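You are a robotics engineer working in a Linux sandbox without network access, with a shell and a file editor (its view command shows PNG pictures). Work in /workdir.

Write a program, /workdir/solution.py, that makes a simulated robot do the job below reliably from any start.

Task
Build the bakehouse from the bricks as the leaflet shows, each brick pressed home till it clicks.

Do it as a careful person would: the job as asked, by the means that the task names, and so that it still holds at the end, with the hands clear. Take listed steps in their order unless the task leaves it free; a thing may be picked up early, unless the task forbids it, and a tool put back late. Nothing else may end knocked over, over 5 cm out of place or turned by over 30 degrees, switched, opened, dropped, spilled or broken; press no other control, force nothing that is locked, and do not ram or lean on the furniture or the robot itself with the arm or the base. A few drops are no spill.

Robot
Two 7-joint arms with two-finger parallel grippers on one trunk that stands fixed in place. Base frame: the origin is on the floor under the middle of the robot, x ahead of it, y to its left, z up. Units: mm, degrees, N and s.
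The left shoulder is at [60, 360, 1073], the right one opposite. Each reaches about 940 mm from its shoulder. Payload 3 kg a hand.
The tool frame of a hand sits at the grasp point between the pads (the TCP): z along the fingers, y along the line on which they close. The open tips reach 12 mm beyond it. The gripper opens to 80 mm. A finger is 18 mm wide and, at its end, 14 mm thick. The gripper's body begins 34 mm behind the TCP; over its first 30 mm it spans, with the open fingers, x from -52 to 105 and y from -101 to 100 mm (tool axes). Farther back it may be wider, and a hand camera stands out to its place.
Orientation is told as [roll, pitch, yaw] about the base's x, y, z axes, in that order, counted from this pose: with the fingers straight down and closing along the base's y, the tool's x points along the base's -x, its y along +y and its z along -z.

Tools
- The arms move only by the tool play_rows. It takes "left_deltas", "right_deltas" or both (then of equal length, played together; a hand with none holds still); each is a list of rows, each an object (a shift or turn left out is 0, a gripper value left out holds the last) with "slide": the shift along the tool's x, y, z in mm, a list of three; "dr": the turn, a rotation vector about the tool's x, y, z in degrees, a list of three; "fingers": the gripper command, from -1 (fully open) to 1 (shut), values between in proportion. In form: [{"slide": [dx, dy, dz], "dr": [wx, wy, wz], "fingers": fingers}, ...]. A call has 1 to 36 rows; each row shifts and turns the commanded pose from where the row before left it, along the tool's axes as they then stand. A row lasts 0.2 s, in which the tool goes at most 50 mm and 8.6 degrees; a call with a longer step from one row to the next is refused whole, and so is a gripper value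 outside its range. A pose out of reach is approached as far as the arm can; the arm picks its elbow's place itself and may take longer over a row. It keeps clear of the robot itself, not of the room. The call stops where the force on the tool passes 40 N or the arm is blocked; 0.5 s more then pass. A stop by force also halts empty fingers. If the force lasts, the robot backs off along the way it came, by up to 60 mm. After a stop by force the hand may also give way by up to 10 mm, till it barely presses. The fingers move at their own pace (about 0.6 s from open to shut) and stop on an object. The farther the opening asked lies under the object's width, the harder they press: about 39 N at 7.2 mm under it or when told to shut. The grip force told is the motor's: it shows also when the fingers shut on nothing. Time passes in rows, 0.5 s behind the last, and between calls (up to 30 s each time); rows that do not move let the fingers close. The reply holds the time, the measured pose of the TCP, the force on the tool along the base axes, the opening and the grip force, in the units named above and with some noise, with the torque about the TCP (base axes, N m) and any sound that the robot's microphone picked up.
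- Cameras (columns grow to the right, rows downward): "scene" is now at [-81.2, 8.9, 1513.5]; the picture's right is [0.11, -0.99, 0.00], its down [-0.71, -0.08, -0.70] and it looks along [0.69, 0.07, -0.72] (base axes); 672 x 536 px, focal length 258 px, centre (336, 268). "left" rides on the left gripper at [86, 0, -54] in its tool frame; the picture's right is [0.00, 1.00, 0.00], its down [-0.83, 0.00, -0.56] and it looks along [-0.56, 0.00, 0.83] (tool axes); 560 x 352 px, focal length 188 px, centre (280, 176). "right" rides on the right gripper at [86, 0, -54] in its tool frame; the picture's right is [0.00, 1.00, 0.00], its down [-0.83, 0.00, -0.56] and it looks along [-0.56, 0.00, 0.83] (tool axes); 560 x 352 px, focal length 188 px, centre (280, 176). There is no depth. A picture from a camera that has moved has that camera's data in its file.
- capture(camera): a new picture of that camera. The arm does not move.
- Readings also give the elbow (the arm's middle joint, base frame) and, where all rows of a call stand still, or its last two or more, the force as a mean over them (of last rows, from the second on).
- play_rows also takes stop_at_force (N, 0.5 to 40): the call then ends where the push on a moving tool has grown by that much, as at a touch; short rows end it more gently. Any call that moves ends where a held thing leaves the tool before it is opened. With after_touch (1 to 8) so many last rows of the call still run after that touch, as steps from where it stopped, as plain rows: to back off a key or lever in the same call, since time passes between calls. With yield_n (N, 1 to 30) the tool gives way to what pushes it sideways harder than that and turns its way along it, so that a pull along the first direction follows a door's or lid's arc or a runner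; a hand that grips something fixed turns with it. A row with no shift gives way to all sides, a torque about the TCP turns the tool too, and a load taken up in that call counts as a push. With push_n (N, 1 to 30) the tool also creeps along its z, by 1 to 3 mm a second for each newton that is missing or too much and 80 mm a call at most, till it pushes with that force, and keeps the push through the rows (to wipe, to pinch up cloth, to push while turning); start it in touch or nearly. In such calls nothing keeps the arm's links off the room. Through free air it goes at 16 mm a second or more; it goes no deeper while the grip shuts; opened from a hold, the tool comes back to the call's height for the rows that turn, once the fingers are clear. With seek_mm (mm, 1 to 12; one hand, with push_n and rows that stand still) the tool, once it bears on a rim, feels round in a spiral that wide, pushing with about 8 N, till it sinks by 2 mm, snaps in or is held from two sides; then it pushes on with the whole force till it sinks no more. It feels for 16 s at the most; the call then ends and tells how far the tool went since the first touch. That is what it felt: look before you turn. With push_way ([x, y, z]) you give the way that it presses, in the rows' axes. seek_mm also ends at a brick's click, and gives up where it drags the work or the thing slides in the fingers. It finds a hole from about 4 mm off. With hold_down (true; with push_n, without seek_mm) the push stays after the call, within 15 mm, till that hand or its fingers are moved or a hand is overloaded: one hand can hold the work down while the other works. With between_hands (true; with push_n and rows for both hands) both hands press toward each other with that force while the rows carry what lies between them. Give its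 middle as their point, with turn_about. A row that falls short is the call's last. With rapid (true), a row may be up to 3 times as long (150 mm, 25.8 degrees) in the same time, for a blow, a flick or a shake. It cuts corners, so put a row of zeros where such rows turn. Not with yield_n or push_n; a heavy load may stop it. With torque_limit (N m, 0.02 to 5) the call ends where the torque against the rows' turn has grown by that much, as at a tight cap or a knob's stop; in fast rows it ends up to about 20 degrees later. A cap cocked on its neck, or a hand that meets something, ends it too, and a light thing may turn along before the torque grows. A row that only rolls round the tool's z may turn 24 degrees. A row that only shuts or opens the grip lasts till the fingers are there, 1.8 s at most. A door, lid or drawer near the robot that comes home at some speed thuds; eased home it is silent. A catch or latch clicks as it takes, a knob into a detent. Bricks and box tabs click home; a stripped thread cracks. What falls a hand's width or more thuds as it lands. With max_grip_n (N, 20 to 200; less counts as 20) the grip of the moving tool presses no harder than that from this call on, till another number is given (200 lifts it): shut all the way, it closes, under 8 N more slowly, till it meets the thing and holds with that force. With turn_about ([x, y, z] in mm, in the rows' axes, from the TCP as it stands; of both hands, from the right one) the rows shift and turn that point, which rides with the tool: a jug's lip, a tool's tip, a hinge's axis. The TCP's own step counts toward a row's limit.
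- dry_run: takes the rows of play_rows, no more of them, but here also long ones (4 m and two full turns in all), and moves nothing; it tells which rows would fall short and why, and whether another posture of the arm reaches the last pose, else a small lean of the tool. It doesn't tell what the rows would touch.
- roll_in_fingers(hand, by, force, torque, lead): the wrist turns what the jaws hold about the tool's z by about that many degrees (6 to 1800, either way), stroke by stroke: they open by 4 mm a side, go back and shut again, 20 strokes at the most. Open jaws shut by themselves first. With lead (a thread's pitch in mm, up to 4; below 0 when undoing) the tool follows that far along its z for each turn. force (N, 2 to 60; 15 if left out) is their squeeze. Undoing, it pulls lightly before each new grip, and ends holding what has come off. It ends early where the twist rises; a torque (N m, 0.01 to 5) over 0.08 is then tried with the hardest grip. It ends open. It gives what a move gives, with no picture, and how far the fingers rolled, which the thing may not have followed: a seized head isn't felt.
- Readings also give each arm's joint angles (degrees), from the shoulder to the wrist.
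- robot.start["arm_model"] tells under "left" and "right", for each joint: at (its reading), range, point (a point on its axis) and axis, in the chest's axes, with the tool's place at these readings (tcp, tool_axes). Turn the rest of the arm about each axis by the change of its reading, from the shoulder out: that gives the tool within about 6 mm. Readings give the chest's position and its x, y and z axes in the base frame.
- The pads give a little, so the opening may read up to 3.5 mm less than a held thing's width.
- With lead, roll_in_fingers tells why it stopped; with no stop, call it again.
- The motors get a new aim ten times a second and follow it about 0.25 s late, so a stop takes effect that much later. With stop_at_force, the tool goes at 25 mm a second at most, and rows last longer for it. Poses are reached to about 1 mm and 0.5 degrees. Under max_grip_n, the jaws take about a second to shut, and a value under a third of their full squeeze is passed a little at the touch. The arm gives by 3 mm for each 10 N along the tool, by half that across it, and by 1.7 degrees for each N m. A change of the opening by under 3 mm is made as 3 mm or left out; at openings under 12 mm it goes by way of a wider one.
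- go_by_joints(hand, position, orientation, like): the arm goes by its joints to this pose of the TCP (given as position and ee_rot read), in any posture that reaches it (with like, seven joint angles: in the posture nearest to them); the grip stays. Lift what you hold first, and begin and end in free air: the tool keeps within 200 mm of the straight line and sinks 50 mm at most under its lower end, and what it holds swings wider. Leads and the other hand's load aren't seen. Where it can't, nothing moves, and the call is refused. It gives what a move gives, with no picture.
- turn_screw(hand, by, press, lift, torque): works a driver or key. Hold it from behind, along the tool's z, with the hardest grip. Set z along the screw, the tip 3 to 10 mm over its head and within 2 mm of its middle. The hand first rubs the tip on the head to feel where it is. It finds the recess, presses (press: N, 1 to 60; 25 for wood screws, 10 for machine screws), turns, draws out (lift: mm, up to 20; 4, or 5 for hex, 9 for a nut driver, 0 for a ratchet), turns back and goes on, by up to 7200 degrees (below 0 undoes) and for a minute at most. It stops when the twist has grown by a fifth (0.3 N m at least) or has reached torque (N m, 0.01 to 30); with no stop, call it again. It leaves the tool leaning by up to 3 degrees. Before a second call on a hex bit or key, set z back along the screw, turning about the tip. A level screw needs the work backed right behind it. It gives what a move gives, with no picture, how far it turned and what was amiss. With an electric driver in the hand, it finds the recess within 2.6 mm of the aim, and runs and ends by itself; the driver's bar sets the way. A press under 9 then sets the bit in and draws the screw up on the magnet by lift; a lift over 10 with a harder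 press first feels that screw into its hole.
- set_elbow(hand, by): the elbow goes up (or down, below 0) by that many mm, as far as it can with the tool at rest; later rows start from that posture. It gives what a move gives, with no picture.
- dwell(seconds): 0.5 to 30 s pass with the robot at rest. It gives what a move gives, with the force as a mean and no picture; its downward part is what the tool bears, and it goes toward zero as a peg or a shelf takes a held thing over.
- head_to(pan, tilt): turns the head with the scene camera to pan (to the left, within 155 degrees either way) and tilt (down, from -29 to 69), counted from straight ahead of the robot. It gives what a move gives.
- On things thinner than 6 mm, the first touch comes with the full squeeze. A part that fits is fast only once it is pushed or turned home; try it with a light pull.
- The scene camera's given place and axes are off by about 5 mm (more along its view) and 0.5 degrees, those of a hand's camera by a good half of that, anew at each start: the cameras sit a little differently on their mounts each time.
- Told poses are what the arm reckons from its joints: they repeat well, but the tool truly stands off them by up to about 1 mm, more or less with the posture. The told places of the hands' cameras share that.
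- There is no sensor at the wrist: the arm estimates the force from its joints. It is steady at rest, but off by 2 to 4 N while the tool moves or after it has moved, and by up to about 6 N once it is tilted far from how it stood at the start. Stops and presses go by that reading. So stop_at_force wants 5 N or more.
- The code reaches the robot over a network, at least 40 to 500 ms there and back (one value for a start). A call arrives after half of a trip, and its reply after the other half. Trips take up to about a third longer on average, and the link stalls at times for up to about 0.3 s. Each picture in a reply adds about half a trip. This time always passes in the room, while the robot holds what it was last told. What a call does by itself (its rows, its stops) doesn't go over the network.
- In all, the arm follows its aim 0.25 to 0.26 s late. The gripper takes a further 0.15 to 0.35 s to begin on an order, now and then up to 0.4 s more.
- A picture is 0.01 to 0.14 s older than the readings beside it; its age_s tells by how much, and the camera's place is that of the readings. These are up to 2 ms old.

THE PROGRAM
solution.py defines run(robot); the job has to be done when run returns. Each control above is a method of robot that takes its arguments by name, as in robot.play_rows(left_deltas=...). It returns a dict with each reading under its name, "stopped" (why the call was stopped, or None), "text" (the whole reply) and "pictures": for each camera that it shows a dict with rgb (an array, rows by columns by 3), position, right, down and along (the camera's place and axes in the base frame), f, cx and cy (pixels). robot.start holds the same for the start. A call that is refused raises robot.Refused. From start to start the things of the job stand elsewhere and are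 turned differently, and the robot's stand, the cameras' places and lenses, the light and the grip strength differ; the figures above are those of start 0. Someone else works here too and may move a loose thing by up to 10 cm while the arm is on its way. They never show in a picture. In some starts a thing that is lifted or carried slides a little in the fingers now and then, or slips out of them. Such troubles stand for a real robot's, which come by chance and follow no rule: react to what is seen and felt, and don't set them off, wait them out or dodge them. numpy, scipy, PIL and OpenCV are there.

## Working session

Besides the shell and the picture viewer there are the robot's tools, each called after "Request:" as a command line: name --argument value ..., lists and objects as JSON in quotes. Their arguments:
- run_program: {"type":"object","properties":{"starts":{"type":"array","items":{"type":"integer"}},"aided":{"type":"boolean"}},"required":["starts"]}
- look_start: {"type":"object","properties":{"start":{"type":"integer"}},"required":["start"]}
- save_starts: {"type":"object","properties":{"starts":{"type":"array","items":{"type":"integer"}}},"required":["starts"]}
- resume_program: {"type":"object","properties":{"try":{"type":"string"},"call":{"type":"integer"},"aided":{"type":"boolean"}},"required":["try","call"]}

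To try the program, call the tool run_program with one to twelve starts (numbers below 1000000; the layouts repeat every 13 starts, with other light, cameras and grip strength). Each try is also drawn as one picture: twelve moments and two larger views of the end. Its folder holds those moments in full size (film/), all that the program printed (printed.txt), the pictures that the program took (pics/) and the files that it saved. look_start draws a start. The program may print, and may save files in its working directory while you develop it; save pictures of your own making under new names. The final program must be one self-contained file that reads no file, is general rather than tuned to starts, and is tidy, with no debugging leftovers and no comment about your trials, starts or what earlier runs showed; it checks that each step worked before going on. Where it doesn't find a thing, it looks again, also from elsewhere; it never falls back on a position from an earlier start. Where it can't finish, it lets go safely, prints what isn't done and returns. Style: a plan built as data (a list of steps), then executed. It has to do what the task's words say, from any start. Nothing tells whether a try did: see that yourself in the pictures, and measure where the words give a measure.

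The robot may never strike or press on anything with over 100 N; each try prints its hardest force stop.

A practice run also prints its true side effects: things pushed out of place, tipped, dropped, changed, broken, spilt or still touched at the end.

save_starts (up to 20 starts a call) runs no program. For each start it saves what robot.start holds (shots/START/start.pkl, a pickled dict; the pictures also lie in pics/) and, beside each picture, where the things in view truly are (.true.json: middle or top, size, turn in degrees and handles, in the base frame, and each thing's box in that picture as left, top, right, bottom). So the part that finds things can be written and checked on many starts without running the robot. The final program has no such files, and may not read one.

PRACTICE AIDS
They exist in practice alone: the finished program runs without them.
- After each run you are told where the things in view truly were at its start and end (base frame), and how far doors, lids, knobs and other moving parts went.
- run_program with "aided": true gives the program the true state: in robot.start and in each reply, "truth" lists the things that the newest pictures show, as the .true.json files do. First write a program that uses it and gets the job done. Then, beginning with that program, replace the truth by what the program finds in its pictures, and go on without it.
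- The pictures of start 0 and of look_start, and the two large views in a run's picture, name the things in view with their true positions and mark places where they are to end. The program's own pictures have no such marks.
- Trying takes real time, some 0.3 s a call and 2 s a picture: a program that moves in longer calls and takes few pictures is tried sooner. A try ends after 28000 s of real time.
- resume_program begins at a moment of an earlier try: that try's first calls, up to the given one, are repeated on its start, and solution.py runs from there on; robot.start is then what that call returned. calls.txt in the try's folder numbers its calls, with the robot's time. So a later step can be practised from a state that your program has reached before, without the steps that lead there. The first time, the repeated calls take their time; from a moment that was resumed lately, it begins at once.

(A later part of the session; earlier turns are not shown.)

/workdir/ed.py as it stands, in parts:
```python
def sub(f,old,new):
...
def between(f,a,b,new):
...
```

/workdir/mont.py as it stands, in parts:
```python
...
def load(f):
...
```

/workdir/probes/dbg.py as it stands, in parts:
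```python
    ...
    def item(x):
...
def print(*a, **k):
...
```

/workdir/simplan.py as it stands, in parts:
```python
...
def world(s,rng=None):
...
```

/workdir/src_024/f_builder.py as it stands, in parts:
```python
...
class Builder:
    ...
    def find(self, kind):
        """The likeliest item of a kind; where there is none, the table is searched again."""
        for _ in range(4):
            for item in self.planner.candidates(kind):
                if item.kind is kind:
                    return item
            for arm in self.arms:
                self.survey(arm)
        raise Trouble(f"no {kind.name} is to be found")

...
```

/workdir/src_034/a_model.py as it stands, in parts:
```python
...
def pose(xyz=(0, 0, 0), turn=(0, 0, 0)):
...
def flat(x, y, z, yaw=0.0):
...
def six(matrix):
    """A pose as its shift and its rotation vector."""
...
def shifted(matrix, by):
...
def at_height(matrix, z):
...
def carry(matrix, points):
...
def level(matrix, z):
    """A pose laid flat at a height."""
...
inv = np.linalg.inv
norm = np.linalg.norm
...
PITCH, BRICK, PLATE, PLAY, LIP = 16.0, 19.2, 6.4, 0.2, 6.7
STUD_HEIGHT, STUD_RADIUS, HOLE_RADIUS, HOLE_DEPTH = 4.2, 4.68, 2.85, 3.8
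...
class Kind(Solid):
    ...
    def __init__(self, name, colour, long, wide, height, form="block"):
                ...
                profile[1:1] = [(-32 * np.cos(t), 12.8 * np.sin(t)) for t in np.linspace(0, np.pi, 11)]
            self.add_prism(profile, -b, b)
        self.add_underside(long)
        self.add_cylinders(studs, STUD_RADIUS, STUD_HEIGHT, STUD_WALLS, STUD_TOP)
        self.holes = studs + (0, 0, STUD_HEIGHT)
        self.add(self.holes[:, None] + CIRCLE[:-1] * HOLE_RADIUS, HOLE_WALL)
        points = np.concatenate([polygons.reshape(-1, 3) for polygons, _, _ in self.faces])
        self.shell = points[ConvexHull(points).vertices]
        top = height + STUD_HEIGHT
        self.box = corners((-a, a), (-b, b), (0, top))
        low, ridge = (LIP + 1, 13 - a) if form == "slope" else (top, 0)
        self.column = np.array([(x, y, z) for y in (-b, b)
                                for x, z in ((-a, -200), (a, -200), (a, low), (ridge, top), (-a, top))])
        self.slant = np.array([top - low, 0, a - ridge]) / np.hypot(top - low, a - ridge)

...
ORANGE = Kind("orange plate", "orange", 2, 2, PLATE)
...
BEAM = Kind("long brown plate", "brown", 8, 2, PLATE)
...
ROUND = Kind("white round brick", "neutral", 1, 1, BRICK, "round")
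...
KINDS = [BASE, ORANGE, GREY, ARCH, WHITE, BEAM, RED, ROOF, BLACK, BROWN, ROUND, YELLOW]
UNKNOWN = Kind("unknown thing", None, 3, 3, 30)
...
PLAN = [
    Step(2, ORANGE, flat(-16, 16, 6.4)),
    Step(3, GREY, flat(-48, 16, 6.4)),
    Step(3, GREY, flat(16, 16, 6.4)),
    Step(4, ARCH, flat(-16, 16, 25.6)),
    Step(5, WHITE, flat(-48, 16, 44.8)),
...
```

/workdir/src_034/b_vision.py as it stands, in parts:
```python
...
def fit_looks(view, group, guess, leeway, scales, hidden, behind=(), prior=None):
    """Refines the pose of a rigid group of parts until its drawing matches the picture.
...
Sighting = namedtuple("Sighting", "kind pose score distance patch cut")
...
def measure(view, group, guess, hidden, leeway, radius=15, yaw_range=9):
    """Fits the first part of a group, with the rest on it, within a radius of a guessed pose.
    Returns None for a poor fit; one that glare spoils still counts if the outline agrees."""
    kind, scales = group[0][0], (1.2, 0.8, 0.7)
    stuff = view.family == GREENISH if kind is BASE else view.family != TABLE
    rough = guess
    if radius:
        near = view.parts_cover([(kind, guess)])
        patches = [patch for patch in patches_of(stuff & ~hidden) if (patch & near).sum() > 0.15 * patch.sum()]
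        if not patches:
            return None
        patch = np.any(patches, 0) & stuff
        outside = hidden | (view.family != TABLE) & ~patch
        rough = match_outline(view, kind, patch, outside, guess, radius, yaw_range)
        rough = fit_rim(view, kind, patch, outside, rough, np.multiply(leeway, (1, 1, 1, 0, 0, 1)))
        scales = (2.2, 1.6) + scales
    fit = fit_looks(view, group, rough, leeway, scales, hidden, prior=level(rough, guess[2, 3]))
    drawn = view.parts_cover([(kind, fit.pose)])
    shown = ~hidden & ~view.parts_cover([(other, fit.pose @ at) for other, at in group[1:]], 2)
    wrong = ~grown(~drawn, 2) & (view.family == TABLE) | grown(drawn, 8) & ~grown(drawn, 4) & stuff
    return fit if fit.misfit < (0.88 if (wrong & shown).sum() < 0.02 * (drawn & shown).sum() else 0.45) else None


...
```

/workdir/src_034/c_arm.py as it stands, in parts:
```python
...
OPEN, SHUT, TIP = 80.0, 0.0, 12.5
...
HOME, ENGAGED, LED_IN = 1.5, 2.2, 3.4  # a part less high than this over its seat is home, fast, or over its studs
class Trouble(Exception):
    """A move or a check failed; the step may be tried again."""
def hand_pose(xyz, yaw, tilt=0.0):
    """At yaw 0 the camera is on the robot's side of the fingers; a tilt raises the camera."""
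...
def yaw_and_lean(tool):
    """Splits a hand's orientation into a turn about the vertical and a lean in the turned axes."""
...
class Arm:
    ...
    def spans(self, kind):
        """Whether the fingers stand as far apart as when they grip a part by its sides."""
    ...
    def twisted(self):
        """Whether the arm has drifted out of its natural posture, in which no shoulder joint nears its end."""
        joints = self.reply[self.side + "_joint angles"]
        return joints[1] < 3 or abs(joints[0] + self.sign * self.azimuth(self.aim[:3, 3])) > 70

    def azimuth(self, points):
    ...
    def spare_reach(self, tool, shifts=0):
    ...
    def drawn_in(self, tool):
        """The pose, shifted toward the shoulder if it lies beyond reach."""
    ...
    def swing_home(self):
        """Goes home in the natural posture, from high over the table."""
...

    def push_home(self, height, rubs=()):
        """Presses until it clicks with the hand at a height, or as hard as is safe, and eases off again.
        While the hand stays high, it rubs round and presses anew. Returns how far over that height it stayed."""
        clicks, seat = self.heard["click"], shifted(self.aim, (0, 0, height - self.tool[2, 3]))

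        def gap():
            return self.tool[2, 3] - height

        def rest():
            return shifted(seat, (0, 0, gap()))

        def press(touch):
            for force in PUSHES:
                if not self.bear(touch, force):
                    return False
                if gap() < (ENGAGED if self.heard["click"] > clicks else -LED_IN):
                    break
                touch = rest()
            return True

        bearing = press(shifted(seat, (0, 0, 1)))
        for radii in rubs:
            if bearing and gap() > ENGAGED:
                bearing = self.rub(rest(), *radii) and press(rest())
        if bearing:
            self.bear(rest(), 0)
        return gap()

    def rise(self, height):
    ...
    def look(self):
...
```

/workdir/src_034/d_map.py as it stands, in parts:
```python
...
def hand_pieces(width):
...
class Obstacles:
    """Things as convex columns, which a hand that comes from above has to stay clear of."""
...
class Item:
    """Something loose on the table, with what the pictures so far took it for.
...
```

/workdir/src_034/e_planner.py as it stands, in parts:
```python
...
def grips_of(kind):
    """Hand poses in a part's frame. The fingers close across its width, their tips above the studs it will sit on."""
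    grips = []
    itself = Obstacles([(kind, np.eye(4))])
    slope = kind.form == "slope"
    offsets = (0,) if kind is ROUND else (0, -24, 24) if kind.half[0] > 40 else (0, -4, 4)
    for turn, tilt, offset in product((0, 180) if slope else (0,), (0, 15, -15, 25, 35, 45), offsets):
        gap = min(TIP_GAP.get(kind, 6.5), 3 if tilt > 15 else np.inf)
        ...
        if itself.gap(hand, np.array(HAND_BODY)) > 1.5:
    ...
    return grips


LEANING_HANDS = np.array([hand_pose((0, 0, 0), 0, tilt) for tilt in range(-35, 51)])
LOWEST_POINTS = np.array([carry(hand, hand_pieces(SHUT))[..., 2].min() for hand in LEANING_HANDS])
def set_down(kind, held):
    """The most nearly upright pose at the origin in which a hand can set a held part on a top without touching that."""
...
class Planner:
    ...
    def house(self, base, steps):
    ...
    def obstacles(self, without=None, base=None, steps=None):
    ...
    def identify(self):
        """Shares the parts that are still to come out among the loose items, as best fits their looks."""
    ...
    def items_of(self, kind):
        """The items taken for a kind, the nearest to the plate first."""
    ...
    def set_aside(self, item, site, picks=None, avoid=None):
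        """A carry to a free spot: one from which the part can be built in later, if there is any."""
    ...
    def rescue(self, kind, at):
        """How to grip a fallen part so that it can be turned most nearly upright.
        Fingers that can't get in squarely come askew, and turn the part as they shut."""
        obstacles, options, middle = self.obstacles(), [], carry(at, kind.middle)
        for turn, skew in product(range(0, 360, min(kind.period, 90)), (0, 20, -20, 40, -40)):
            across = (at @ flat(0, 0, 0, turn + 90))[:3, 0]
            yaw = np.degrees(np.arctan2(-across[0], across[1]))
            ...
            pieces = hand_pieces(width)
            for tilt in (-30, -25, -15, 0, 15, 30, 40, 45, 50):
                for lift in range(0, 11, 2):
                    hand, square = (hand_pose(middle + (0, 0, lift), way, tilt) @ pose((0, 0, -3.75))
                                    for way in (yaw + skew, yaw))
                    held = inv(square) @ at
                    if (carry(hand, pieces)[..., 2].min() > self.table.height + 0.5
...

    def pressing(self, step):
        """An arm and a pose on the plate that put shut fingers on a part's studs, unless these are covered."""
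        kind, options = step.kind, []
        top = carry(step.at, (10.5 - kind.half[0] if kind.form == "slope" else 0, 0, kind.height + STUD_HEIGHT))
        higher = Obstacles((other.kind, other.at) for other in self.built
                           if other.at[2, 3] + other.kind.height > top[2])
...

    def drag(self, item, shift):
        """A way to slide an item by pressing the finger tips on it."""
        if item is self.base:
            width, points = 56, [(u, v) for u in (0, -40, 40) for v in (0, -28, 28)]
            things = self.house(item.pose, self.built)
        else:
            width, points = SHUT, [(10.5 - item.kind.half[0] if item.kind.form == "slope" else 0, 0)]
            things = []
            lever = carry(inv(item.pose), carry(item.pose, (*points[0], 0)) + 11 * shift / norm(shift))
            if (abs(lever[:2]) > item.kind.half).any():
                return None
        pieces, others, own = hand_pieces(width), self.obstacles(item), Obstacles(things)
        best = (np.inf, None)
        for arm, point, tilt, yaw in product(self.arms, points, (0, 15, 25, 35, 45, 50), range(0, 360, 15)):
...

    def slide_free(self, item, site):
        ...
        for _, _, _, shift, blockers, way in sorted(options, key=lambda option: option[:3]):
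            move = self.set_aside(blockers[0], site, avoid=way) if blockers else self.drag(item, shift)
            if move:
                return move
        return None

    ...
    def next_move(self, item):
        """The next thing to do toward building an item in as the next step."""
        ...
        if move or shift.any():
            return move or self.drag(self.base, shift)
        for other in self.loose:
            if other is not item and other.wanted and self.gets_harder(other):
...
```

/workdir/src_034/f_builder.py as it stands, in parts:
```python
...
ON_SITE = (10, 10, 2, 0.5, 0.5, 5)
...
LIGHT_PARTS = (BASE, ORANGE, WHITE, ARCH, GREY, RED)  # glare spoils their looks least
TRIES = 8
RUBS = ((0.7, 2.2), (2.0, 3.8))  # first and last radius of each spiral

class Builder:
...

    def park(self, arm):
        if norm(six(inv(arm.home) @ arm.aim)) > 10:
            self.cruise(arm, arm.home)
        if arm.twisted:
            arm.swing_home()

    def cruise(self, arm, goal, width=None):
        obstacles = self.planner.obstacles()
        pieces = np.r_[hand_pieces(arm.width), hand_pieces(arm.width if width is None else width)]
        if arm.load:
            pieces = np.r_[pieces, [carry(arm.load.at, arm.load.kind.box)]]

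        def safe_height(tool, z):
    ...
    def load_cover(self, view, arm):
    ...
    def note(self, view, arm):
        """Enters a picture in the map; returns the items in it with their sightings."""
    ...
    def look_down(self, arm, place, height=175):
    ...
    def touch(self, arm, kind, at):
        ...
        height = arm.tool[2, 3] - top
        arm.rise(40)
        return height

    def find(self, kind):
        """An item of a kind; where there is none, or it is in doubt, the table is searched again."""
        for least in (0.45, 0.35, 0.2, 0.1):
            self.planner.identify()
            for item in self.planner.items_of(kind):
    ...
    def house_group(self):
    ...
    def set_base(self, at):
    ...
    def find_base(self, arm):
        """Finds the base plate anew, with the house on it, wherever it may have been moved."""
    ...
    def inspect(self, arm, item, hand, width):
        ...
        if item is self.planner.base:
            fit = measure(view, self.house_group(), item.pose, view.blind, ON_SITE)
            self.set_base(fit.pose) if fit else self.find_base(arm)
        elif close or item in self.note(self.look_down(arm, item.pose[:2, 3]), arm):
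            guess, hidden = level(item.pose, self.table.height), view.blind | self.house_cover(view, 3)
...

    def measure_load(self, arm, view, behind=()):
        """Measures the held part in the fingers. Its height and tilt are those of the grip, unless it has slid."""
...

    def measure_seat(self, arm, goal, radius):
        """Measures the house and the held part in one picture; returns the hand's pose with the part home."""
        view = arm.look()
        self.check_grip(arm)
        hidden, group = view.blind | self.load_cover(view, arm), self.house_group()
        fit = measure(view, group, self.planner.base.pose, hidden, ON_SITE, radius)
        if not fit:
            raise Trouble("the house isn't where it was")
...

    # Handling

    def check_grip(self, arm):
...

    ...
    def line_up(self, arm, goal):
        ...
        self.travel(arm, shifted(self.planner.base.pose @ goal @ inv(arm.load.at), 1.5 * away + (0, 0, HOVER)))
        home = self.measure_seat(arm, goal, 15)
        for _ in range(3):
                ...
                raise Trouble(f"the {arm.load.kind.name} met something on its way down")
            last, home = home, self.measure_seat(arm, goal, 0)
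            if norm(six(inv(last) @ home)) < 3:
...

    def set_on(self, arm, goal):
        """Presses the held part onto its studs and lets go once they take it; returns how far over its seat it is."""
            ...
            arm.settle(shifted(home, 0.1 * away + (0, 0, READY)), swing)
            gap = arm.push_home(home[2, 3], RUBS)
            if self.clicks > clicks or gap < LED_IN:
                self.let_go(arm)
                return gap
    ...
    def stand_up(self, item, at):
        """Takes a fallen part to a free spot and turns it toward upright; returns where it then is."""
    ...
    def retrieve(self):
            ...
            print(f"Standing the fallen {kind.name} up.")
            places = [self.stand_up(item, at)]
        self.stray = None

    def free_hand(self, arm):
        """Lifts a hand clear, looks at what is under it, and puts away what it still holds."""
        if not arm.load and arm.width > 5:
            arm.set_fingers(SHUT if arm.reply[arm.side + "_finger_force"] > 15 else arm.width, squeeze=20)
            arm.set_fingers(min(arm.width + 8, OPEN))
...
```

```bash
cd /workdir; export OMP_NUM_THREADS=1 OPENBLAS_NUM_THREADS=1; grep -n "PERFORM\|!!\|MAP" runs/034_start210/log.txt | cut -c1-260 | sed -n 1,60p; cat t36.py | head -50; cat ed.py
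```

```text
48:MAP 739.55 [('grey brick', [887.0, -268.0], 0.82, 1), ('white arch', [890.0, -134.0], 0.75, 1), ('long brown plate', [912.0, 169.0], 0.78, 1), ('white round brick', [795.0, 189.0], 0.82, 1), ('red brick', [801.0, -407.0], 0.83, 1), ('orange plate', [739.0, 
52:PERFORM Drag right green base plate [ 748.27 -118.66  -89.4 ] tilt 0 [-80.  20.   0.]
62:PERFORM Drag right white arch [ 887.14 -134.5   -74.79] tilt 35 [-110.    0.    0.]
70:PERFORM Carry left long brown plate [931.2  143.18 -28.16] tilt 35 [750.    90.   151.84]
72:!! Trying again, since the fingers met something beside the long brown plate.
76:MAP 739.55 [('grey brick', [886.0, -269.0], 0.85, 1), ('white arch', [778.0, -134.0], 0.84, 1), ('long brown plate', [931.0, 143.0], 0.83, 1), ('white round brick', [795.0, 189.0], 0.82, 1), ('red brick', [801.0, -407.0], 0.83, 1), ('orange plate', [739.0, 
88:PERFORM Carry left orange plate [737.39 216.16 -17.13] tilt 0 step
120:PERFORM Carry right grey brick [ 725.81 -347.06   41.36] tilt 0 step
143:PERFORM Carry right grey brick [ 886.14 -268.6    36.65] tilt 15 step
168:PERFORM Carry right white arch [ 783.74 -132.45  -75.5 ] tilt 0 step
209:PERFORM Carry right white brick [653.79  26.29  -6.64] tilt 0 step
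232:PERFORM Carry right white brick [ 614.64 -311.06  -42.25] tilt 0 step
263:PERFORM Carry left white round brick [795.03 188.97   5.75] tilt 0 [780.   195.     5.75]
275:PERFORM Carry left white round brick [779.53 195.8    4.96] tilt 0 [780.   210.    34.96]
287:PERFORM Carry left white round brick [779.22 209.9   11.71] tilt 0 [765.   210.   176.71]
301:PERFORM Carry left white round brick [765.57 209.26 -15.46] tilt 0 [ 750.    210.   -165.46]
317:!! Trying again, since there is no way to get at the long brown plate.
318:MAP 739.55 [('red brick', [798.0, -406.0], 0.91, 1), ('yellow slope', [688.0, -264.0], 0.9, 1), ('red slope', [679.0, -425.0], 0.89, 1), ('brown brick', [657.0, 266.0], 0.89, 1), ('red slope', [601.0, -415.0], 0.63, 1), ('black brick', [648.0, -509.0], 0.8
326:!! Trying again, since there is no way to get at the long brown plate.
327:MAP 739.55 [('red brick', [798.0, -406.0], 0.92, 1), ('yellow slope', [688.0, -264.0], 0.92, 1), ('red slope', [679.0, -425.0], 0.91, 1), ('brown brick', [657.0, 266.0], 0.9, 1), ('red slope', [601.0, -415.0], 0.61, 1), ('black brick', [649.0, -505.0], 0.8
341:!! Trying again, since there is no way to get at the long brown plate.
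342:MAP 739.55 [('red brick', [798.0, -406.0], 0.92, 1), ('yellow slope', [688.0, -264.0], 0.92, 1), ('red slope', [679.0, -425.0], 0.91, 1), ('brown brick', [657.0, 266.0], 0.91, 1), ('red slope', [602.0, -418.0], 0.73, 1), ('black brick', [647.0, -509.0], 0.
357:!! Trying again, since there is no way to get at the long brown plate.
358:MAP 739.55 [('red brick', [798.0, -406.0], 0.92, 1), ('yellow slope', [688.0, -264.0], 0.92, 1), ('red slope', [679.0, -425.0], 0.92, 1), ('brown brick', [657.0, 266.0], 0.91, 1), ('red slope', [602.0, -417.0], 0.77, 1), ('black brick', [649.0, -506.0], 0.
366:!! Trying again, since there is no way to get at the long brown plate.
367:MAP 739.55 [('red brick', [798.0, -406.0], 0.93, 1), ('yellow slope', [688.0, -264.0], 0.93, 1), ('red slope', [679.0, -425.0], 0.92, 1), ('brown brick', [657.0, 266.0], 0.91, 1), ('red slope', [602.0, -417.0], 0.81, 1), ('black brick', [649.0, -508.0], 0.
375:!! Trying again, since there is no way to get at the long brown plate.
376:MAP 739.55 [('red brick', [798.0, -406.0], 0.93, 1), ('yellow slope', [688.0, -264.0], 0.93, 1), ('red slope', [679.0, -425.0], 0.92, 1), ('brown brick', [657.0, 266.0], 0.91, 1), ('red slope', [602.0, -417.0], 0.81, 1), ('black brick', [649.0, -505.0], 0.
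391:!! Trying again, since there is no way to get at the long brown plate.
392:MAP 739.55 [('red brick', [798.0, -406.0], 0.93, 1), ('yellow slope', [688.0, -264.0], 0.92, 1), ('red slope', [679.0, -425.0], 0.92, 1), ('brown brick', [657.0, 266.0], 0.91, 1), ('red slope', [602.0, -417.0], 0.81, 1), ('black brick', [648.0, -508.0], 0.
406:!! Trying again, since there is no way to get at the long brown plate.
407:MAP 739.55 [('red brick', [798.0, -406.0], 0.93, 1), ('yellow slope', [688.0, -264.0], 0.92, 1), ('red slope', [679.0, -425.0], 0.93, 1), ('brown brick', [657.0, 266.0], 0.92, 1), ('red slope', [602.0, -417.0], 0.77, 1), ('black brick', [649.0, -504.0], 0.
408:!! Not done: step 6, the long brown plate.
409:!! Not done: step 7, the red brick.
410:!! Not done: step 7, the red slope.
411:!! Not done: step 7, the red slope.
412:!! Not done: step 8, the black brick.
413:!! Not done: step 9, the brown brick.
414:!! Not done: step 10, the white round brick.
415:!! Not done: step 10, the yellow slope.
from t37 import *
for run in sys.argv[1:]:
  F=glob.glob(f'runs/{run}_*')[0]
  D=pickle.load(open(F+'/drops.pkl','rb'))
  for i,d in enumerate(D):
    if 'count' not in d:
        vs=[ld(F,d['first']+n) for n in range(5)]; x=vs[0][1]
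        S=Search([v for v,_ in vs],KN[d['kind']],[(KN[n],at) for n,at in d['items']]+[(s.kind,x['base']@s.at) for s in PLAN[:x['built']]])
    else: d,S=case(F,i)
    if not d['truth']: continue
    c=np.array(d['truth']['centre'],float)
    ps=S.trace(np.array(d['place'],float)+np.mgrid[-45:46:3,-45:46:3,-21:22:3].reshape(3,-1).T)
    at=S.fit(ps[0]) if ps else None
    print(run,i,d['kind'][:12],len(ps),*((carry(at,S.kind.middle)-c,'tilt',round(np.degrees(np.arccos(min(1,at[2,2])))),d['truth'].get('tilt',0),'z',at[:3,2]) if at is not None else ['None']))
def sub(f,old,new):
    s=open('/workdir/src/'+f).read(); assert s.count(old)==1,(s.count(old),old); open('/workdir/src/'+f,'w').write(s.replace(old,new))
def between(f,a,b,new):
    s=open('/workdir/src/'+f).read(); i=s.index(a); j=s.index(b,i) if b else len(s); open('/workdir/src/'+f,'w').write(s[:i]+new+s[j:])
```

```bash
cd /workdir; sed -n 44,88p runs/034_start210/log.txt | cut -c1-330; sed -n 255,316p runs/034_start210/log.txt | grep -v "play\|load" | cut -c1-200; cat simplan.py; cat runs/034_start210/printed.txt | tail -30 | cut -c1-400
```

```text
  TOUCH right green base plate 739.5 seen 740.41
  mount [ 1.6  -2.47  4.09  0.1   0.08 -0.02] target [ 747.87 -119.36  739.51    0.      0.    -89.38] discord 0.79 6
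  look v019 c51 right at [ 709.4 -130.5  938.7] -161 t 116.6 cpu 28 J [0, 27, 16, 116, -44, 4, -145]
  measure green base plate [ 748.36 -119.16  740.67   -0.51    0.25  -89.36] 0.7
MAP 739.55 [('grey brick', [887.0, -268.0], 0.82, 1), ('white arch', [890.0, -134.0], 0.75, 1), ('long brown plate', [912.0, 169.0], 0.78, 1), ('white round brick', [795.0, 189.0], 0.82, 1), ('red brick', [801.0, -407.0], 0.83, 1), ('orange plate', [739.0, 214.0], 0.85, 1), ('grey brick', [726.0, -349.0], 0.83, 1), ('yellow slop
STATE c51 built 0 next orange plate
  look v020 c53 right at [ 748.1 -119.1  817.7] 61 t 124.9 cpu 30 J [20, 50, 0, 80, 0, 50, -42]
  measure green base plate [ 748.27 -118.66  740.36   -0.14   -0.18  -89.4 ] 0.34
PERFORM Drag right green base plate [ 748.27 -118.66  -89.4 ] tilt 0 [-80.  20.   0.]
   play c55 r 8 {'stop_at_force': 7} at [ 748.6 -118.6  762.2] off [-0.22 -0.26 -1.55  0.    0.    0.3 ] F [-1.0, -0.5, 4.7] w 56.2  
   play c56 r 3 {'push_n': 7} at [ 748.9 -118.4  762.2] off [-0.54 -0.42 -1.55  0.    0.    0.3 ] F [-1.8, -1.2, 7.2] w 55.9  
   play c57 r 17 {'push_n': 7} at [669.2 -98.5 762.4] off [-0.06 -0.31 -0.2  -0.   -0.1  -0.  ] F [1.8, -2.6, 6.0] w 55.9  
   play c58 r 2  at [667.1 -98.5 803.6] off [1.05 1.82 3.8  0.   0.2  0.  ] F [-1.7, -0.2, 0.8] w 56.2  
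  look v021 c61 right at [ 631.8 -114.4  939.6] -157 t 144.6 cpu 33 J [6, 18, 10, 129, -51, -2, -137]
  measure green base plate [669.55 -99.18 739.72  -0.28   0.   -88.86] 0.79
STATE c61 built 0 next orange plate
  look v022 c63 right at [ 858.8 -133.9  820.8] -179 t 149.8 cpu 35 J [12, 60, 4, 73, -40, 16, -132]
  examine x -> white arch [ 887.14 -134.5   738.83    0.      0.    -74.79] 0.33 
PERFORM Drag right white arch [ 887.14 -134.5   -74.79] tilt 35 [-110.    0.    0.]
   play c65 r 8 {'stop_at_force': 7} at [ 888.  -134.8  777.9] off [ 1.63  0.07 -0.75 -0.17 -0.2   0.25] F [-1.0, 0.6, 3.9] w 0.0  
   play c66 r 3 {'push_n': 7} at [ 888.1 -134.7  777.8] off [ 1.63 -0.05 -0.62 -0.12 -0.1   0.17] F [-1.6, 0.2, 6.4] w 0.0  
   play c67 r 23 {'push_n': 7} at [ 779.  -134.1  778.3] off [ 0.87 -0.81 -0.    0.04  0.2   0.08] F [0.9, 0.7, 8.6] w 0.0  
   play c68 r 2  at [ 778.  -133.8  819. ] off [-3.33 -0.02  2.92 -0.09 -0.2  -0.16] F [0.3, 0.5, 0.6] w 0.0  
STATE c69 built 0 next orange plate
  look v023 c72 left at [883.5 183.6 797. ] 153 t 177.9 cpu 38 J [-3, 68, 20, 68, -15, 14, -194]
  examine x -> long brown plate [931.2  143.18 738.31   0.     0.   -28.16] 0.46 
PERFORM Carry left long brown plate [931.2  143.18 -28.16] tilt 35 [750.    90.   151.84]
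   play c74 l 9 {'stop_at_force': 7} at [910.4 154.8 761.3] off [ 3.21 -0.43 -4.28 -0.05  0.1  -0.21] F [0.0, 1.7, -0.7] w 40.0 stopped in row 9 (left hand): the force on the tool changed by as much 
!! Trying again, since the fingers met something beside the long brown plate.
   play c75 l 1 {'max_grip_n': 20} at [910.4 154.7 761.3] off [ 0.04  0.09  0.03  0.   -0.    0.  ] F [0.1, 1.6, -0.8] w 40.0  
   play c76 l 1 {'max_grip_n': 200} at [910.4 154.6 761.5] off [ 0.19  0.18 -0.11  0.43 -0.1   0.25] F [0.2, 0.9, -1.1] w 48.0  
  look v024 c79 left at [870.7 163.2 914. ] 166 t 188.6 cpu 39 J [5, 50, 10, 79, -19, 16, -168]
MAP 739.55 [('grey brick', [886.0, -269.0], 0.85, 1), ('white arch', [778.0, -134.0], 0.84, 1), ('long brown plate', [931.0, 143.0], 0.83, 1), ('white round brick', [795.0, 189.0], 0.82, 1), ('red brick', [801.0, -407.0], 0.83, 1), ('orange plate', [739.0, 214.0], 0.85, 1), ('grey brick', [726.0, -349.0], 0.83, 1), ('yellow slop
  look v025 c82 right at [ 632.2 -115.   937.9] -157 t 201.6 cpu 40 J [14, 18, 3, 131, -37, -4, -149]
  measure green base plate [669.48 -98.78 739.99  -0.28  -0.45 -88.91] 0.77
  look v026 c85 left at [655.2 493.8 916.3] -168 t 213.7 cpu 41 J [-11, 19, -4, 136, -13, -10, -168]
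  look v027 c87 left at [668.5 319.1 914.6] 176 t 216.6 cpu 42 J [6, 19, -5, 135, -16, -10, -166]
  look v028 c89 left at [641.3 152.6 913.3] 160 t 219.7 cpu 42 J [22, 20, -6, 134, -20, -9, -162]
  look v029 c92 right at [ 655.3 -495.   915.2] 167 t 231.8 cpu 43 J [-12, 19, -5, 135, -21, -10, -161]
  look v030 c94 right at [ 668.4 -320.6  914.4] -176 t 235.4 cpu 44 J [5, 19, -6, 135, -24, -10, -159]
  look v031 c96 right at [ 641.9 -153.6  913.2] -160 t 239.1 cpu 45 J [20, 20, -6, 133, -27, -9, -156]
STATE c96 built 0 next orange plate
  look v032 c99 left at [737.  213.9 810.1] -18 t 251.4 cpu 47 J [33, 48, -25, 91, 25, 46, -20]
  examine x -> orange plate [737.39 216.16 739.07   0.     0.   -17.13] 0.3 
PERFORM Carry left orange plate [737.39 216.16 -17.13] tilt 0 step
  look v060 c257 left at [749.3 227.1 912.6] 169 t 502.4 cpu 79 J [8, 30, 2, 116, -11, -1, -171]
  look v061 c260 left at [753.3  56.2 914.1] 156 t 506.3 cpu 80 J [18, 37, 4, 103, -13, 5, -170]
  look v062 c263 right at [ 750.  -398.   914.3] 177 t 520.5 cpu 81 J [-9, 29, 4, 118, -19, -1, -164]
  look v063 c265 right at [ 751.2 -227.6  913.6] -169 t 523.7 cpu 81 J [5, 30, 4, 115, -20, 0, -163]
  look v064 c267 right at [753.9 -56.1 913.5] -156 t 526.8 cpu 82 J [15, 38, 7, 102, -21, 7, -164]
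  look v065 c270 left at [797.6 188.9 810.8] -5 t 539.1 cpu 84 J [32, 62, -30, 68, 31, 58, -5]
  examine x -> white round brick [795.03 188.97 738.95   0.     0.     5.75] 0.27 
PERFORM Carry left white round brick [795.03 188.97   5.75] tilt 0 [780.   195.     5.75]
  look v066 c275 left at [794.  189.5 792.7] 6 t 547.1 cpu 85 J [32, 63, -30, 68, 32, 57, 5]
  look v067 c277 left at [778.  194.5 788.8] 6 t 549.1 cpu 86 J [35, 61, -31, 74, 34, 54, 3]
STATE c281 built 6 next long brown plate
  look v068 c283 left at [779.9 195.8 812.7] 6 t 559.1 cpu 88 J [35, 58, -31, 75, 32, 56, 3]
  examine x -> white round brick [779.53 195.8  739.44   0.     0.     4.96] 0.31 
PERFORM Carry left white round brick [779.53 195.8    4.96] tilt 0 [780.   210.    34.96]
  look v069 c288 left at [778.5 195.  792.7] 5 t 567.9 cpu 90 J [35, 60, -31, 75, 33, 54, 2]
  look v070 c290 left at [778.7 208.  788.8] 35 t 570.6 cpu 91 J [37, 61, -34, 76, 37, 54, 29]
STATE c294 built 6 next long brown plate
  look v071 c296 left at [779.9 210.1 813.3] 35 t 580.6 cpu 93 J [37, 59, -36, 76, 37, 56, 29]
  examine x -> white round brick [779.22 209.9  739.4    0.     0.    11.71] 0.33 
PERFORM Carry left white round brick [779.22 209.9   11.71] tilt 0 [765.   210.   176.71]
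  look v072 c301 left at [779.1 210.7 792.5] 42 t 589.6 cpu 96 J [37, 62, -36, 76, 39, 55, 35]
  look v073 c303 left at [765.9 210.8 785.8] 177 t 597.3 cpu 96 J [10, 52, 3, 82, -3, 46, -170]
STATE c307 built 6 next long brown plate
  look v074 c309 left at [764.7 209.8 814.2] 176 t 606.6 cpu 98 J [10, 49, 2, 83, -2, 48, -170]
  examine x -> white round brick [765.26 208.91 739.73   0.     0.   174.85] 0.33 
  look v075 c311 left at [765.5 208.5 814.1] -156 t 611.1 cpu 100 J [14, 49, -2, 83, 2, 48, -145]
  examine x -> white round brick [765.57 209.26 740.49   0.     0.   -15.46] 0.33 
PERFORM Carry left white round brick [765.57 209.26 -15.46] tilt 0 [ 750.    210.   -165.46]
  look v076 c316 left at [765.2 209.6 794.1] -166 t 620.4 cpu 103 J [13, 51, -1, 82, 1, 46, -154]
  look v077 c318 left at [750.3 210.3 788.9] -166 t 622.3 cpu 103 J [13, 49, -1, 87, 1, 44, -154]
STATE c322 built 6 next long brown plate
  look v078 c324 left at [689.5 443.6 915. ] -172 t 633.5 cpu 105 J [-8, 22, -1, 131, -9, -7, -172]
  look v079 c326 left at [690.  274.8 914.9] 173 t 636.4 cpu 105 J [7, 22, -2, 130, -13, -7, -168]
  look v080 c328 left at [693.  104.3 915.2] 158 t 639.5 cpu 106 J [18, 28, 1, 120, -18, -3, -164]
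  look v081 c331 right at [ 689.9 -444.4  914.9] 172 t 651.6 cpu 107 J [-8, 22, -2, 130, -14, -7, -168]
  look v082 c333 right at [ 690.3 -274.8  914. ] -173 t 654.7 cpu 107 J [7, 22, -3, 130, -18, -7, -163]
  look v083 c335 right at [ 693.2 -104.1  913.7] -158 t 657.9 cpu 108 J [16, 28, 3, 119, -23, -2, -160]
from dev import *
class FakeRobot:
    def __init__(s,st): s.start=st
def world(s,rng=None):
    st=pickle.load(open(f'shots/{s}/start.pkl','rb'));r=FakeRobot(st)
    arms=[Arm(r,x) for x in('left','right')];m=TableMap(740)
    for c in ('left','right'):
        v=View(st['pictures'][c],np.eye(4),80);m.note(v,v.hand)
    m.items=[]
    for t in truth(s):
        m.items.append(Item(Sighting(TN[t['name']],flat(*t['centre'][:2],740,t['yaw']),0.9,300,None,False)))
    top=m.known_top();rows=np.flatnonzero(top.any(1));first=np.median([np.argmax(top[r]) for r in rows[20:-20]]).astype(int)
    m.top[rows[0]:rows[-1],first:m.cells(np.array([935.,0]))[0]]=1
    p=Planner(arms,m);p.base=[i for i in m.items if i.kind is BASE][0]
    if rng is not None:
        for _ in range(3):
            it=m.items[rng.integers(15)] if _ else p.base
            for k in range(50):
                d=rng.uniform(-70,70,2);new=shifted(it.pose,(*d,0))@flat(0,0,0,rng.uniform(-180,180) if it is not p.base or k<25 else 0)
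                f=footprint(it.kind,new)
                if f[:,0].min()>560 and f[:,0].max()<935 and all(distance_between(f,o.footprint)>8 for o in m.items if o is not it): it.pose=new;break
    return p
def sim(s,rng=None,verbose=False):
    p=world(s,rng);log=[];t0=time.time()
    while p.remaining and len(log)<45:
        step=p.remaining[0];p.identify();item=p.items_of(step.kind)[0]
        mv=p.next_move(item)
        if mv is None: log.append('STUCK '+step.kind.name);break
        a=mv.arm;tilt=round(norm(yaw_and_lean(mv.hand)[1]))
        for o in p.arms: o.aim=hand_pose((450,420*o.sign,1000),0)
        if isinstance(mv,Drag):
            mv.item.pose=shifted(mv.item.pose,mv.shift);log.append(f"{a.side[0]}DRAG:{mv.item.kind.name[:9]}/{tilt}>{mv.item.pose[0,3]:.0f},{mv.item.pose[1,3]:.0f}");a.aim=shifted(mv.hand,mv.shift)
        elif mv.step:
            p.table.items.remove(mv.item);p.built.append(step);log.append(a.side[0].upper()+(f'/{tilt}' if tilt else ''));a.aim=p.base.pose@mv.goal@inv(mv.start)@mv.hand
        else:
            d=norm(mv.goal[:2,3]-mv.start[:2,3]);mv.item.pose=mv.goal;log.append(f"{a.side[0]}:{mv.item.kind.name[:9]}/{tilt}/{d:.0f}");a.aim=mv.goal@inv(mv.start)@mv.hand
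    print(s,len(log),f'{time.time()-t0:.0f}s',' '.join(log),flush=True)
if __name__=='__main__':
    for s in range(int(sys.argv[1]),int(sys.argv[2])): sim(s,np.random.default_rng(s) if s>12 else None)
Trying again, since the fingers met something beside the long brown plate.
Trying again, since there is no way to get at the long brown plate.
Trying again, since there is no way to get at the long brown plate.
Trying again, since there is no way to get at the long brown plate.
Trying again, since there is no way to get at the long brown plate.
Trying again, since there is no way to get at the long brown plate.
Trying again, since there is no way to get at the long brown plate.
Trying again, since there is no way to get at the long brown plate.
Trying again, since there is no way to get at the long brown plate.
Not done: step 6, the long brown plate.
Not done: step 7, the red brick.
Not done: step 7, the red slope.
Not done: step 7, the red slope.
Not done: step 8, the black brick.
Not done: step 9, the brown brick.
Not done: step 10, the white round brick.
Not done: step 10, the yellow slope.
```

```bash
cd /workdir; export OMP_NUM_THREADS=1 OPENBLAS_NUM_THREADS=1; cat > /tmp/e1.py <<'EOF'
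import sys; sys.path.insert(0,'/workdir')
from ed import *
# vision: iterate until the fit stands still
sub('b_vision.py','''    fit = fit_looks(view, group, rough, leeway, scales, hidden, prior=level(rough, guess[2, 3]))
    drawn =''','''    for _ in range(4):
        fit = fit_looks(view, group, rough, leeway, scales, hidden, prior=level(rough, guess[2, 3]))
        if norm(six(inv(rough) @ fit.pose)) < 1:
            break
        rough, scales = fit.pose, scales[-3:]
    drawn =''')
# planner: long parts by their ends
sub('e_planner.py','''    offsets = (0,) if kind is ROUND else (0, -24, 24) if kind.half[0] > 40 else (0, -4, 4)
''','''    end = kind.half[0] - 11
    offsets = (0,) if kind is ROUND else (0, -24, 24, -end, end) if end > 24 else (0, -4, 4)
''')
sub('e_planner.py','''    def drag(self, item, shift):
        """A way to slide an item by pressing the finger tips on it."""
        if item is self.base:
            width, points = 56, [(u, v) for u in (0, -40, 40) for v in (0, -28, 28)]
            things = self.house(item.pose, self.built)
        else:
            width, points = SHUT, [(10.5 - item.kind.half[0] if item.kind.form == "slope" else 0, 0)]
            things = []
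            lever = carry(inv(item.pose), carry(item.pose, (*points[0], 0)) + 11 * shift / norm(shift))
            if (abs(lever[:2]) > item.kind.half).any():
                return None
        pieces, others, own = hand_pieces(width), self.obstacles(item), Obstacles(things)
''','''    def drag(self, item, shift, others):
        """A way to slide an item past others by pressing the finger tips on it, where that doesn't tip it over."""
        if item is self.base:
            width, points = 56, [(u, v) for u in (0, -40, 40) for v in (0, -28, 28)]
            things = self.house(item.pose, self.built)
        else:
            lever, end = 11 * (shift @ item.pose[:3, :2]) / norm(shift), item.kind.half[0] - 12
            along = (1.5 - end,) if item.kind.form == "slope" else (0, -end, end) if end > 24 else (0,)
            width, points = SHUT, [(u, 0) for u in along if (abs(lever + (u, 0)) < item.kind.half).all()]
            things = []
        pieces, own = hand_pieces(width), Obstacles(things)
''')
sub('e_planner.py','''            move = self.set_aside(blockers[0], site, avoid=way) if blockers else self.drag(item, shift)
            if move:
                return move
''','''            move = self.drag(item, shift, Obstacles([]) if blockers else self.obstacles(item))
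            if move and blockers:
                move = self.set_aside(blockers[0], site, avoid=way)
            if move:
                return move
''')
sub('e_planner.py','''            return move or self.drag(self.base, shift)
''','''            return move or self.drag(self.base, shift, self.obstacles(self.base))
''')
EOF
python /tmp/e1.py; python - <<'EOF'
import numpy as np
for half in (23.8,15.8): print(10.5-half, 1.5-(half-12), -1.5-(half-12))
EOF
```

```text
-13.3 -10.3 -13.3
-5.300000000000001 -2.3000000000000007 -5.300000000000001
```

```bash
cd /workdir; export OMP_NUM_THREADS=1 OPENBLAS_NUM_THREADS=1; cat > /tmp/e2.py <<'EOF'
import sys; sys.path.insert(0,'/workdir')
from ed import *
sub('a_model.py','''        top = height + STUD_HEIGHT
        self.box''','''        top = height + STUD_HEIGHT
        self.crown = np.array([10.5 - a if form == "slope" else 0, 0, top])  # where finger tips rest on its studs
        self.box''')
sub('e_planner.py','''            along = (1.5 - end,) if item.kind.form == "slope" else (0, -end, end) if end > 24 else (0,)
''','''            along = (0, -end, end) if end > 24 else item.kind.crown[:1]
''')
sub('e_planner.py','''        kind, options = step.kind, []
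        top = carry(step.at, (10.5 - kind.half[0] if kind.form == "slope" else 0, 0, kind.height + STUD_HEIGHT))
''','''        top, options = carry(step.at, step.kind.crown), []
''')
# rescue: off-centre grips
sub('e_planner.py','range(-35, 51)','range(-42, 51)')
sub('e_planner.py','''        Fingers that can't get in squarely come askew, and turn the part as they shut."""
''','''        Fingers that can't get in squarely come askew, and turn the part as they shut.
        A plate that lies on its studs is taken by one end, so that it can be stood on the other."""
''')
sub('e_planner.py','''            for tilt in (-30, -25, -15, 0, 15, 30, 40, 45, 50):
                for lift in range(0, 11, 2):
                    hand, square = (hand_pose(middle + (0, 0, lift), way, tilt) @ pose((0, 0, -3.75))
                                    for way in (yaw + skew, yaw))
''','''            for tilt, end in product((-30, -25, -15, 0, 15, 30, 40, 45, 50), ends[:1] if skew else ends):
                for lift in range(0, 11, 2):
                    place = carry(flat(*middle, yaw), (end, 0, lift))
                    hand, square = (hand_pose(place, way, tilt) @ pose((0, 0, -3.75)) for way in (yaw + skew, yaw))
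''')
sub('e_planner.py','''        for turn, skew in product(range(0, 360, min(kind.period, 90)), (0, 20, -20, 40, -40)):
''','''        ends = (0, -11, 11) if kind.height < BRICK and at[2, 2] < -0.5 else (0,)
        for turn, skew in product(range(0, 360, min(kind.period, 90)), (0, 20, -20, 40, -40)):
''')
EOF
python /tmp/e2.py; cat > t42.py <<'EOF'
from simplan import *
p=world(5)
for kind in (ORANGE,BEAM):
  for xy,yaw in (((700,330),20),((640,-200),70),((760,-420),-30)):
    p.table.items=[p.base]; p.base.pose=flat(750,60,740,0)
    at=flat(*xy,740+kind.height+STUD_HEIGHT,yaw)@pose(turn=(180,0,0))
    t=time.time(); r=p.rescue(kind,at)
    if not r: print(kind.name,None); continue
    sd=set_down(kind,r.held); h=sd@inv(r.held)
    print(kind.name,r.arm.side,'pick tilt',yaw_and_lean(r.hand)[1],'pad',carry(inv(at)@r.hand,(0,0,3.75)),'lean',np.degrees(np.arccos(sd[2,2])).round(1),'put tilt',yaw_and_lean(h)[1],'tcp z',h[2,3].round(1),round(time.time()-t,1))
d=pickle.load(open('runs/034_start210/s0322.pkl','rb'))
K={k.name:k for k in KINDS+[UNKNOWN]}
def item(x):
    i=Item(Sighting(K[x['kind']],x['pose'],0.9,300,None,False)); i.votes,i.poses=Counter({K[k]:v for k,v in x['votes'].items()}),x['poses']; return i
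p=world(210%13); p.table.top=d['top']; p.table.height=d['height']; p.table.items=[item(x) for x in d['items']]; p.base=item(d['base']); p.built=PLAN[:d['built']]; p.identify()
it=p.items_of(BEAM)[0]; print(six(it.pose))
m=p.next_move(it); print(type(m).__name__,m.item.kind.name,six(inv(it.pose)@m.hand)[:3],yaw_and_lean(m.hand)[1],m.arm.spare_reach(m.hand))
EOF
python t42.py
```

```text
orange plate left pick tilt [-0. 50. -0.] pad [-11.   -0.   -4.7] lean 92.0 put tilt [ -0. -38.   0.] tcp z 30.1 0.4
orange plate left pick tilt [ 0. 50. -0.] pad [  0.  -11.   -4.7] lean 92.0 put tilt [  0. -38.  -0.] tcp z 30.1 0.4
orange plate right pick tilt [-0. 50.  0.] pad [-11.    0.   -4.7] lean 92.0 put tilt [  0. -38.  -0.] tcp z 30.1 0.4
long brown plate left pick tilt [ 0. 45. -0.] pad [-11.    0.   -4.7] lean 93.0 put tilt [ -0. -42.  -0.] tcp z 78.1 0.1
long brown plate right pick tilt [ 0. 45. -0.] pad [11.  -0.  -4.7] lean 93.0 put tilt [  0. -42.   0.] tcp z 78.1 0.1
long brown plate right pick tilt [-0. 45.  0.] pad [-11.   -0.   -4.7] lean 93.0 put tilt [  0. -42.   0.] tcp z 78.1 0.1
[950.31 124.61 733.12   0.     0.   -28.63]
Carry long brown plate [-52.8   0.   16.4] [ 0. 35. -0.] 3.00074472671281
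```

```bash
cd /workdir; export OMP_NUM_THREADS=1 OPENBLAS_NUM_THREADS=1; cat > /tmp/e3.py <<'EOF'
import sys; sys.path.insert(0,'/workdir')
from ed import *
sub('e_planner.py','range(-42, 51)','range(-50, 51)')
sub('e_planner.py','''        ends = (0, -11, 11) if kind.height < BRICK and at[2, 2] < -0.5 else (0,)
''','''        ends = (0, 5 - kind.half[0], kind.half[0] - 5) if kind.height < BRICK and at[2, 2] < -0.5 else (0,)
''')
# arm
sub('c_arm.py','''        return joints[1] < 3 or abs(joints[0] + self.sign * self.azimuth(self.aim[:3, 3])) > 70
''','''        return (joints[1] < 3 or abs(joints[4]) > 110
                or abs(joints[0] + self.sign * self.azimuth(self.aim[:3, 3])) > 70)
''')
sub('c_arm.py','''natural posture, in which no shoulder joint nears its end."""''','''natural posture, in which no joint nears its end."""''')
sub('c_arm.py','''    def push_home(self, height, rubs=()):
        """Presses until it clicks with the hand at a height, or as hard as is safe, and eases off again.
        While the hand stays high, it rubs round and presses anew. Returns how far over that height it stayed."""
''','''    def push_home(self, height, rubs=(), stuck=np.inf):
        """Presses until it clicks with the hand at a height, or as hard as is safe, and eases off again.
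        While the hand stays high, it rubs round and presses anew; if it stays as high as stuck, only lightly.
        Returns how far over that height it stayed."""
''')
sub('c_arm.py','''                if gap() < (ENGAGED if self.heard["click"] > clicks else -LED_IN):
''','''                if not (ENGAGED if self.heard["click"] > clicks else -LED_IN) < gap() < stuck:
''')
# builder
sub('f_builder.py','''    def park(self, arm):
        if norm(six(inv(arm.home) @ arm.aim)) > 10:
            self.cruise(arm, arm.home)
        if arm.twisted:
            arm.swing_home()
''','''    def park(self, arm):
        """Sends an arm home in its natural posture; one that can't get there straight swings there from high up."""
        try:
            if norm(six(inv(arm.home) @ arm.aim)) > 10:
                self.cruise(arm, arm.home)
        except Trouble:
            if arm.aim[2, 3] < self.table.height + SWING_HEIGHT:
                arm.move(arm.drawn_in(at_height(arm.aim, self.table.height + SWING_HEIGHT)))
            arm.swing_home()
        if arm.twisted:
            arm.swing_home()
''')
sub('f_builder.py','''TRIES = 8
''','''SWING_HEIGHT = 230.0
TRIES = 8
''')
between('f_builder.py','    def measure_seat(','    # Handling','''    def measure_house(self, view, arm):
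        """The house's pose, fitted both from its outline and from where it last stood; None if it isn't there."""
        hidden = view.blind | self.load_cover(view, arm)
        fits = [measure(view, self.house_group(), self.planner.base.pose, hidden, ON_SITE, radius) for radius in (15, 0)]
        return min(filter(None, fits), key=lambda fit: fit.misfit).pose if any(fits) else None

    def measure_seat(self, arm, goal):
        """Measures the house and the held part in one picture; returns the hand's pose with the part home."""
        view = arm.look()
        self.check_grip(arm)
        house = self.measure_house(view, arm)
        if house is None:
            raise Trouble("the house isn't where it was")
        self.set_base(house)
        self.measure_load(arm, view, [(kind, house @ at) for kind, at in self.house_group()])
        seat = shifted(house @ goal, (arm.tool - view.tool)[:3, 3])
        return level(seat, self.table.height + goal[2, 3]) @ inv(arm.load.at)

''')
sub('f_builder.py','''            fit = measure(view, self.house_group(), item.pose, view.blind, ON_SITE)
            self.set_base(fit.pose) if fit else self.find_base(arm)
''','''            house = self.measure_house(view, arm)
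            self.find_base(arm) if house is None else self.set_base(house)
''')
sub('f_builder.py','self.measure_seat(arm, goal, 15)','self.measure_seat(arm, goal)')
sub('f_builder.py','self.measure_seat(arm, goal, 0)','self.measure_seat(arm, goal)')
sub('f_builder.py','''    def set_on(self, arm, goal):''','''    def is_on_studs(self, arm, goal, gap):
        """Whether a held part that hasn't clicked has gone onto its studs all the same, and not down beside them."""
        if abs(gap) > LED_IN:
            return False
        view = arm.look()
        house = self.measure_house(view, arm)
        return house is None or norm((house @ goal - view.tool @ arm.load.at)[:2, 3]) < 4

    def set_on(self, arm, goal):''')
sub('f_builder.py','''            gap = arm.push_home(home[2, 3], RUBS)
            if self.clicks > clicks or gap < LED_IN:
''','''            self.check_grip(arm)
            gap = arm.push_home(home[2, 3], RUBS, ON_TOP if arm.load.kind.height == BRICK else np.inf)
            if self.clicks > clicks or self.is_on_studs(arm, goal, gap):
''')
sub('f_builder.py','''RUBS = (''','''ON_TOP = 3.5  # a brick that stays this high over its seat stands on the studs, where pressing harder only tips it off
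RUBS = (''')
sub('f_builder.py','''            places = [self.stand_up(item, at)]
        self.stray = None
''','''            places = [self.stand_up(item, at)]
        else:
            raise Trouble(f"the {kind.name} doesn't stay upright")
        self.stray = None
''')
sub('f_builder.py','''        """Lifts a hand clear, looks at what is under it, and puts away what it still holds."""
''','''        """Lifts a hand clear, looks at what is under it, and puts away what it still holds.
        A part that hangs askew in the fingers is kept low and put down at once."""
''')
sub('f_builder.py','''        arm.rise(40)
        if arm.twisted:
            self.park(arm)
        elif self.planner.base:
            self.note(self.look_down(arm, arm.aim[:2, 3]), arm)
        if arm.load:
''','''        if not arm.load or arm.spans(arm.load.kind):
            arm.rise(40)
            if arm.twisted:
                self.park(arm)
            elif self.planner.base:
                self.note(self.look_down(arm, arm.aim[:2, 3]), arm)
        if arm.load:
''')
EOF
python /tmp/e3.py; python t42.py; grep -n "!!\|call go_by" runs/034_start200/log.txt | cut -c1-150 | sed -n 1,60p
```

```text
orange plate left pick tilt [-0. 50. -0.] pad [-10.8  -0.   -4.7] lean 92.0 put tilt [ -0. -38.   0.] tcp z 29.9 0.2
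orange plate left pick tilt [ 0. 50. -0.] pad [  0.  -10.8  -4.7] lean 92.0 put tilt [  0. -38.  -0.] tcp z 29.9 0.2
orange plate right pick tilt [-0. 50.  0.] pad [-10.8   0.   -4.7] lean 92.0 put tilt [  0. -38.  -0.] tcp z 29.9 0.2
long brown plate left pick tilt [-0. 50. -0.] pad [-58.8   0.   -4.7] lean 80.0 put tilt [ -0. -50.  -0.] tcp z 122.3 0.0
long brown plate right pick tilt [ 0. 45. -0.] pad [58.8 -0.  -4.7] lean 85.0 put tilt [ -0. -50.  -0.] tcp z 124.1 0.0
long brown plate right pick tilt [-0. 50.  0.] pad [-58.8   0.   -4.7] lean 80.0 put tilt [ -0. -50.   0.] tcp z 122.3 0.0
[950.31 124.61 733.12   0.     0.   -28.63]
Carry long brown plate [-52.8   0.   16.4] [ 0. 35. -0.] 3.00074472671281
1:   call go_by_joints left [639.9 480.  973.1] None
2:   call go_by_joints right [ 639.8 -480.   973.3] None
134:!! Trying again, since the orange plate isn't held by its sides.
136:!! While recovering: the orange plate has left the fingers.
153:!! Standing the fallen orange plate up.
167:!! Standing the fallen orange plate up.
181:!! Standing the fallen orange plate up.
195:!! Standing the fallen orange plate up.
209:!! Standing the fallen orange plate up.
351:!! Trying again, since the orange plate didn't stay on its studs.
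370:!! Standing the fallen orange plate up.
384:!! Standing the fallen orange plate up.
398:!! Standing the fallen orange plate up.
412:!! Standing the fallen orange plate up.
427:!! Standing the fallen orange plate up.
438:!! Trying again, since the left arm refused a move (row 13 steps farther than a row can; nothing moved).
442:!! Trying again, since the left hand didn't get where it was sent.
446:!! Trying again, since the left hand didn't get where it was sent.
450:!! Trying again, since the left hand didn't get where it was sent.
454:!! Trying again, since the left hand didn't get where it was sent.
458:!! Trying again, since the left hand didn't get where it was sent.
461:!! Trying again, since the left hand didn't get where it was sent.
464:!! Trying again, since the left hand didn't get where it was sent.
467:!! Trying again, since the left hand didn't get where it was sent.
470:!! Trying again, since the left hand didn't get where it was sent.
473:!! Trying again, since the left hand didn't get where it was sent.
476:!! Trying again, since the left hand didn't get where it was sent.
479:!! Trying again, since the left hand didn't get where it was sent.
482:!! Trying again, since the left hand didn't get where it was sent.
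484:!! Not done: step 2, the orange plate.
485:!! Not done: step 3, the grey brick.
486:!! Not done: step 3, the grey brick.
487:!! Not done: step 4, the white arch.
488:!! Not done: step 5, the white brick.
489:!! Not done: step 5, the white brick.
490:!! Not done: step 6, the long brown plate.
491:!! Not done: step 7, the red brick.
492:!! Not done: step 7, the red slope.
493:!! Not done: step 7, the red slope.
494:!! Not done: step 8, the black brick.
495:!! Not done: step 9, the brown brick.
496:!! Not done: step 10, the white round brick.
497:!! Not done: step 10, the yellow slope.
```

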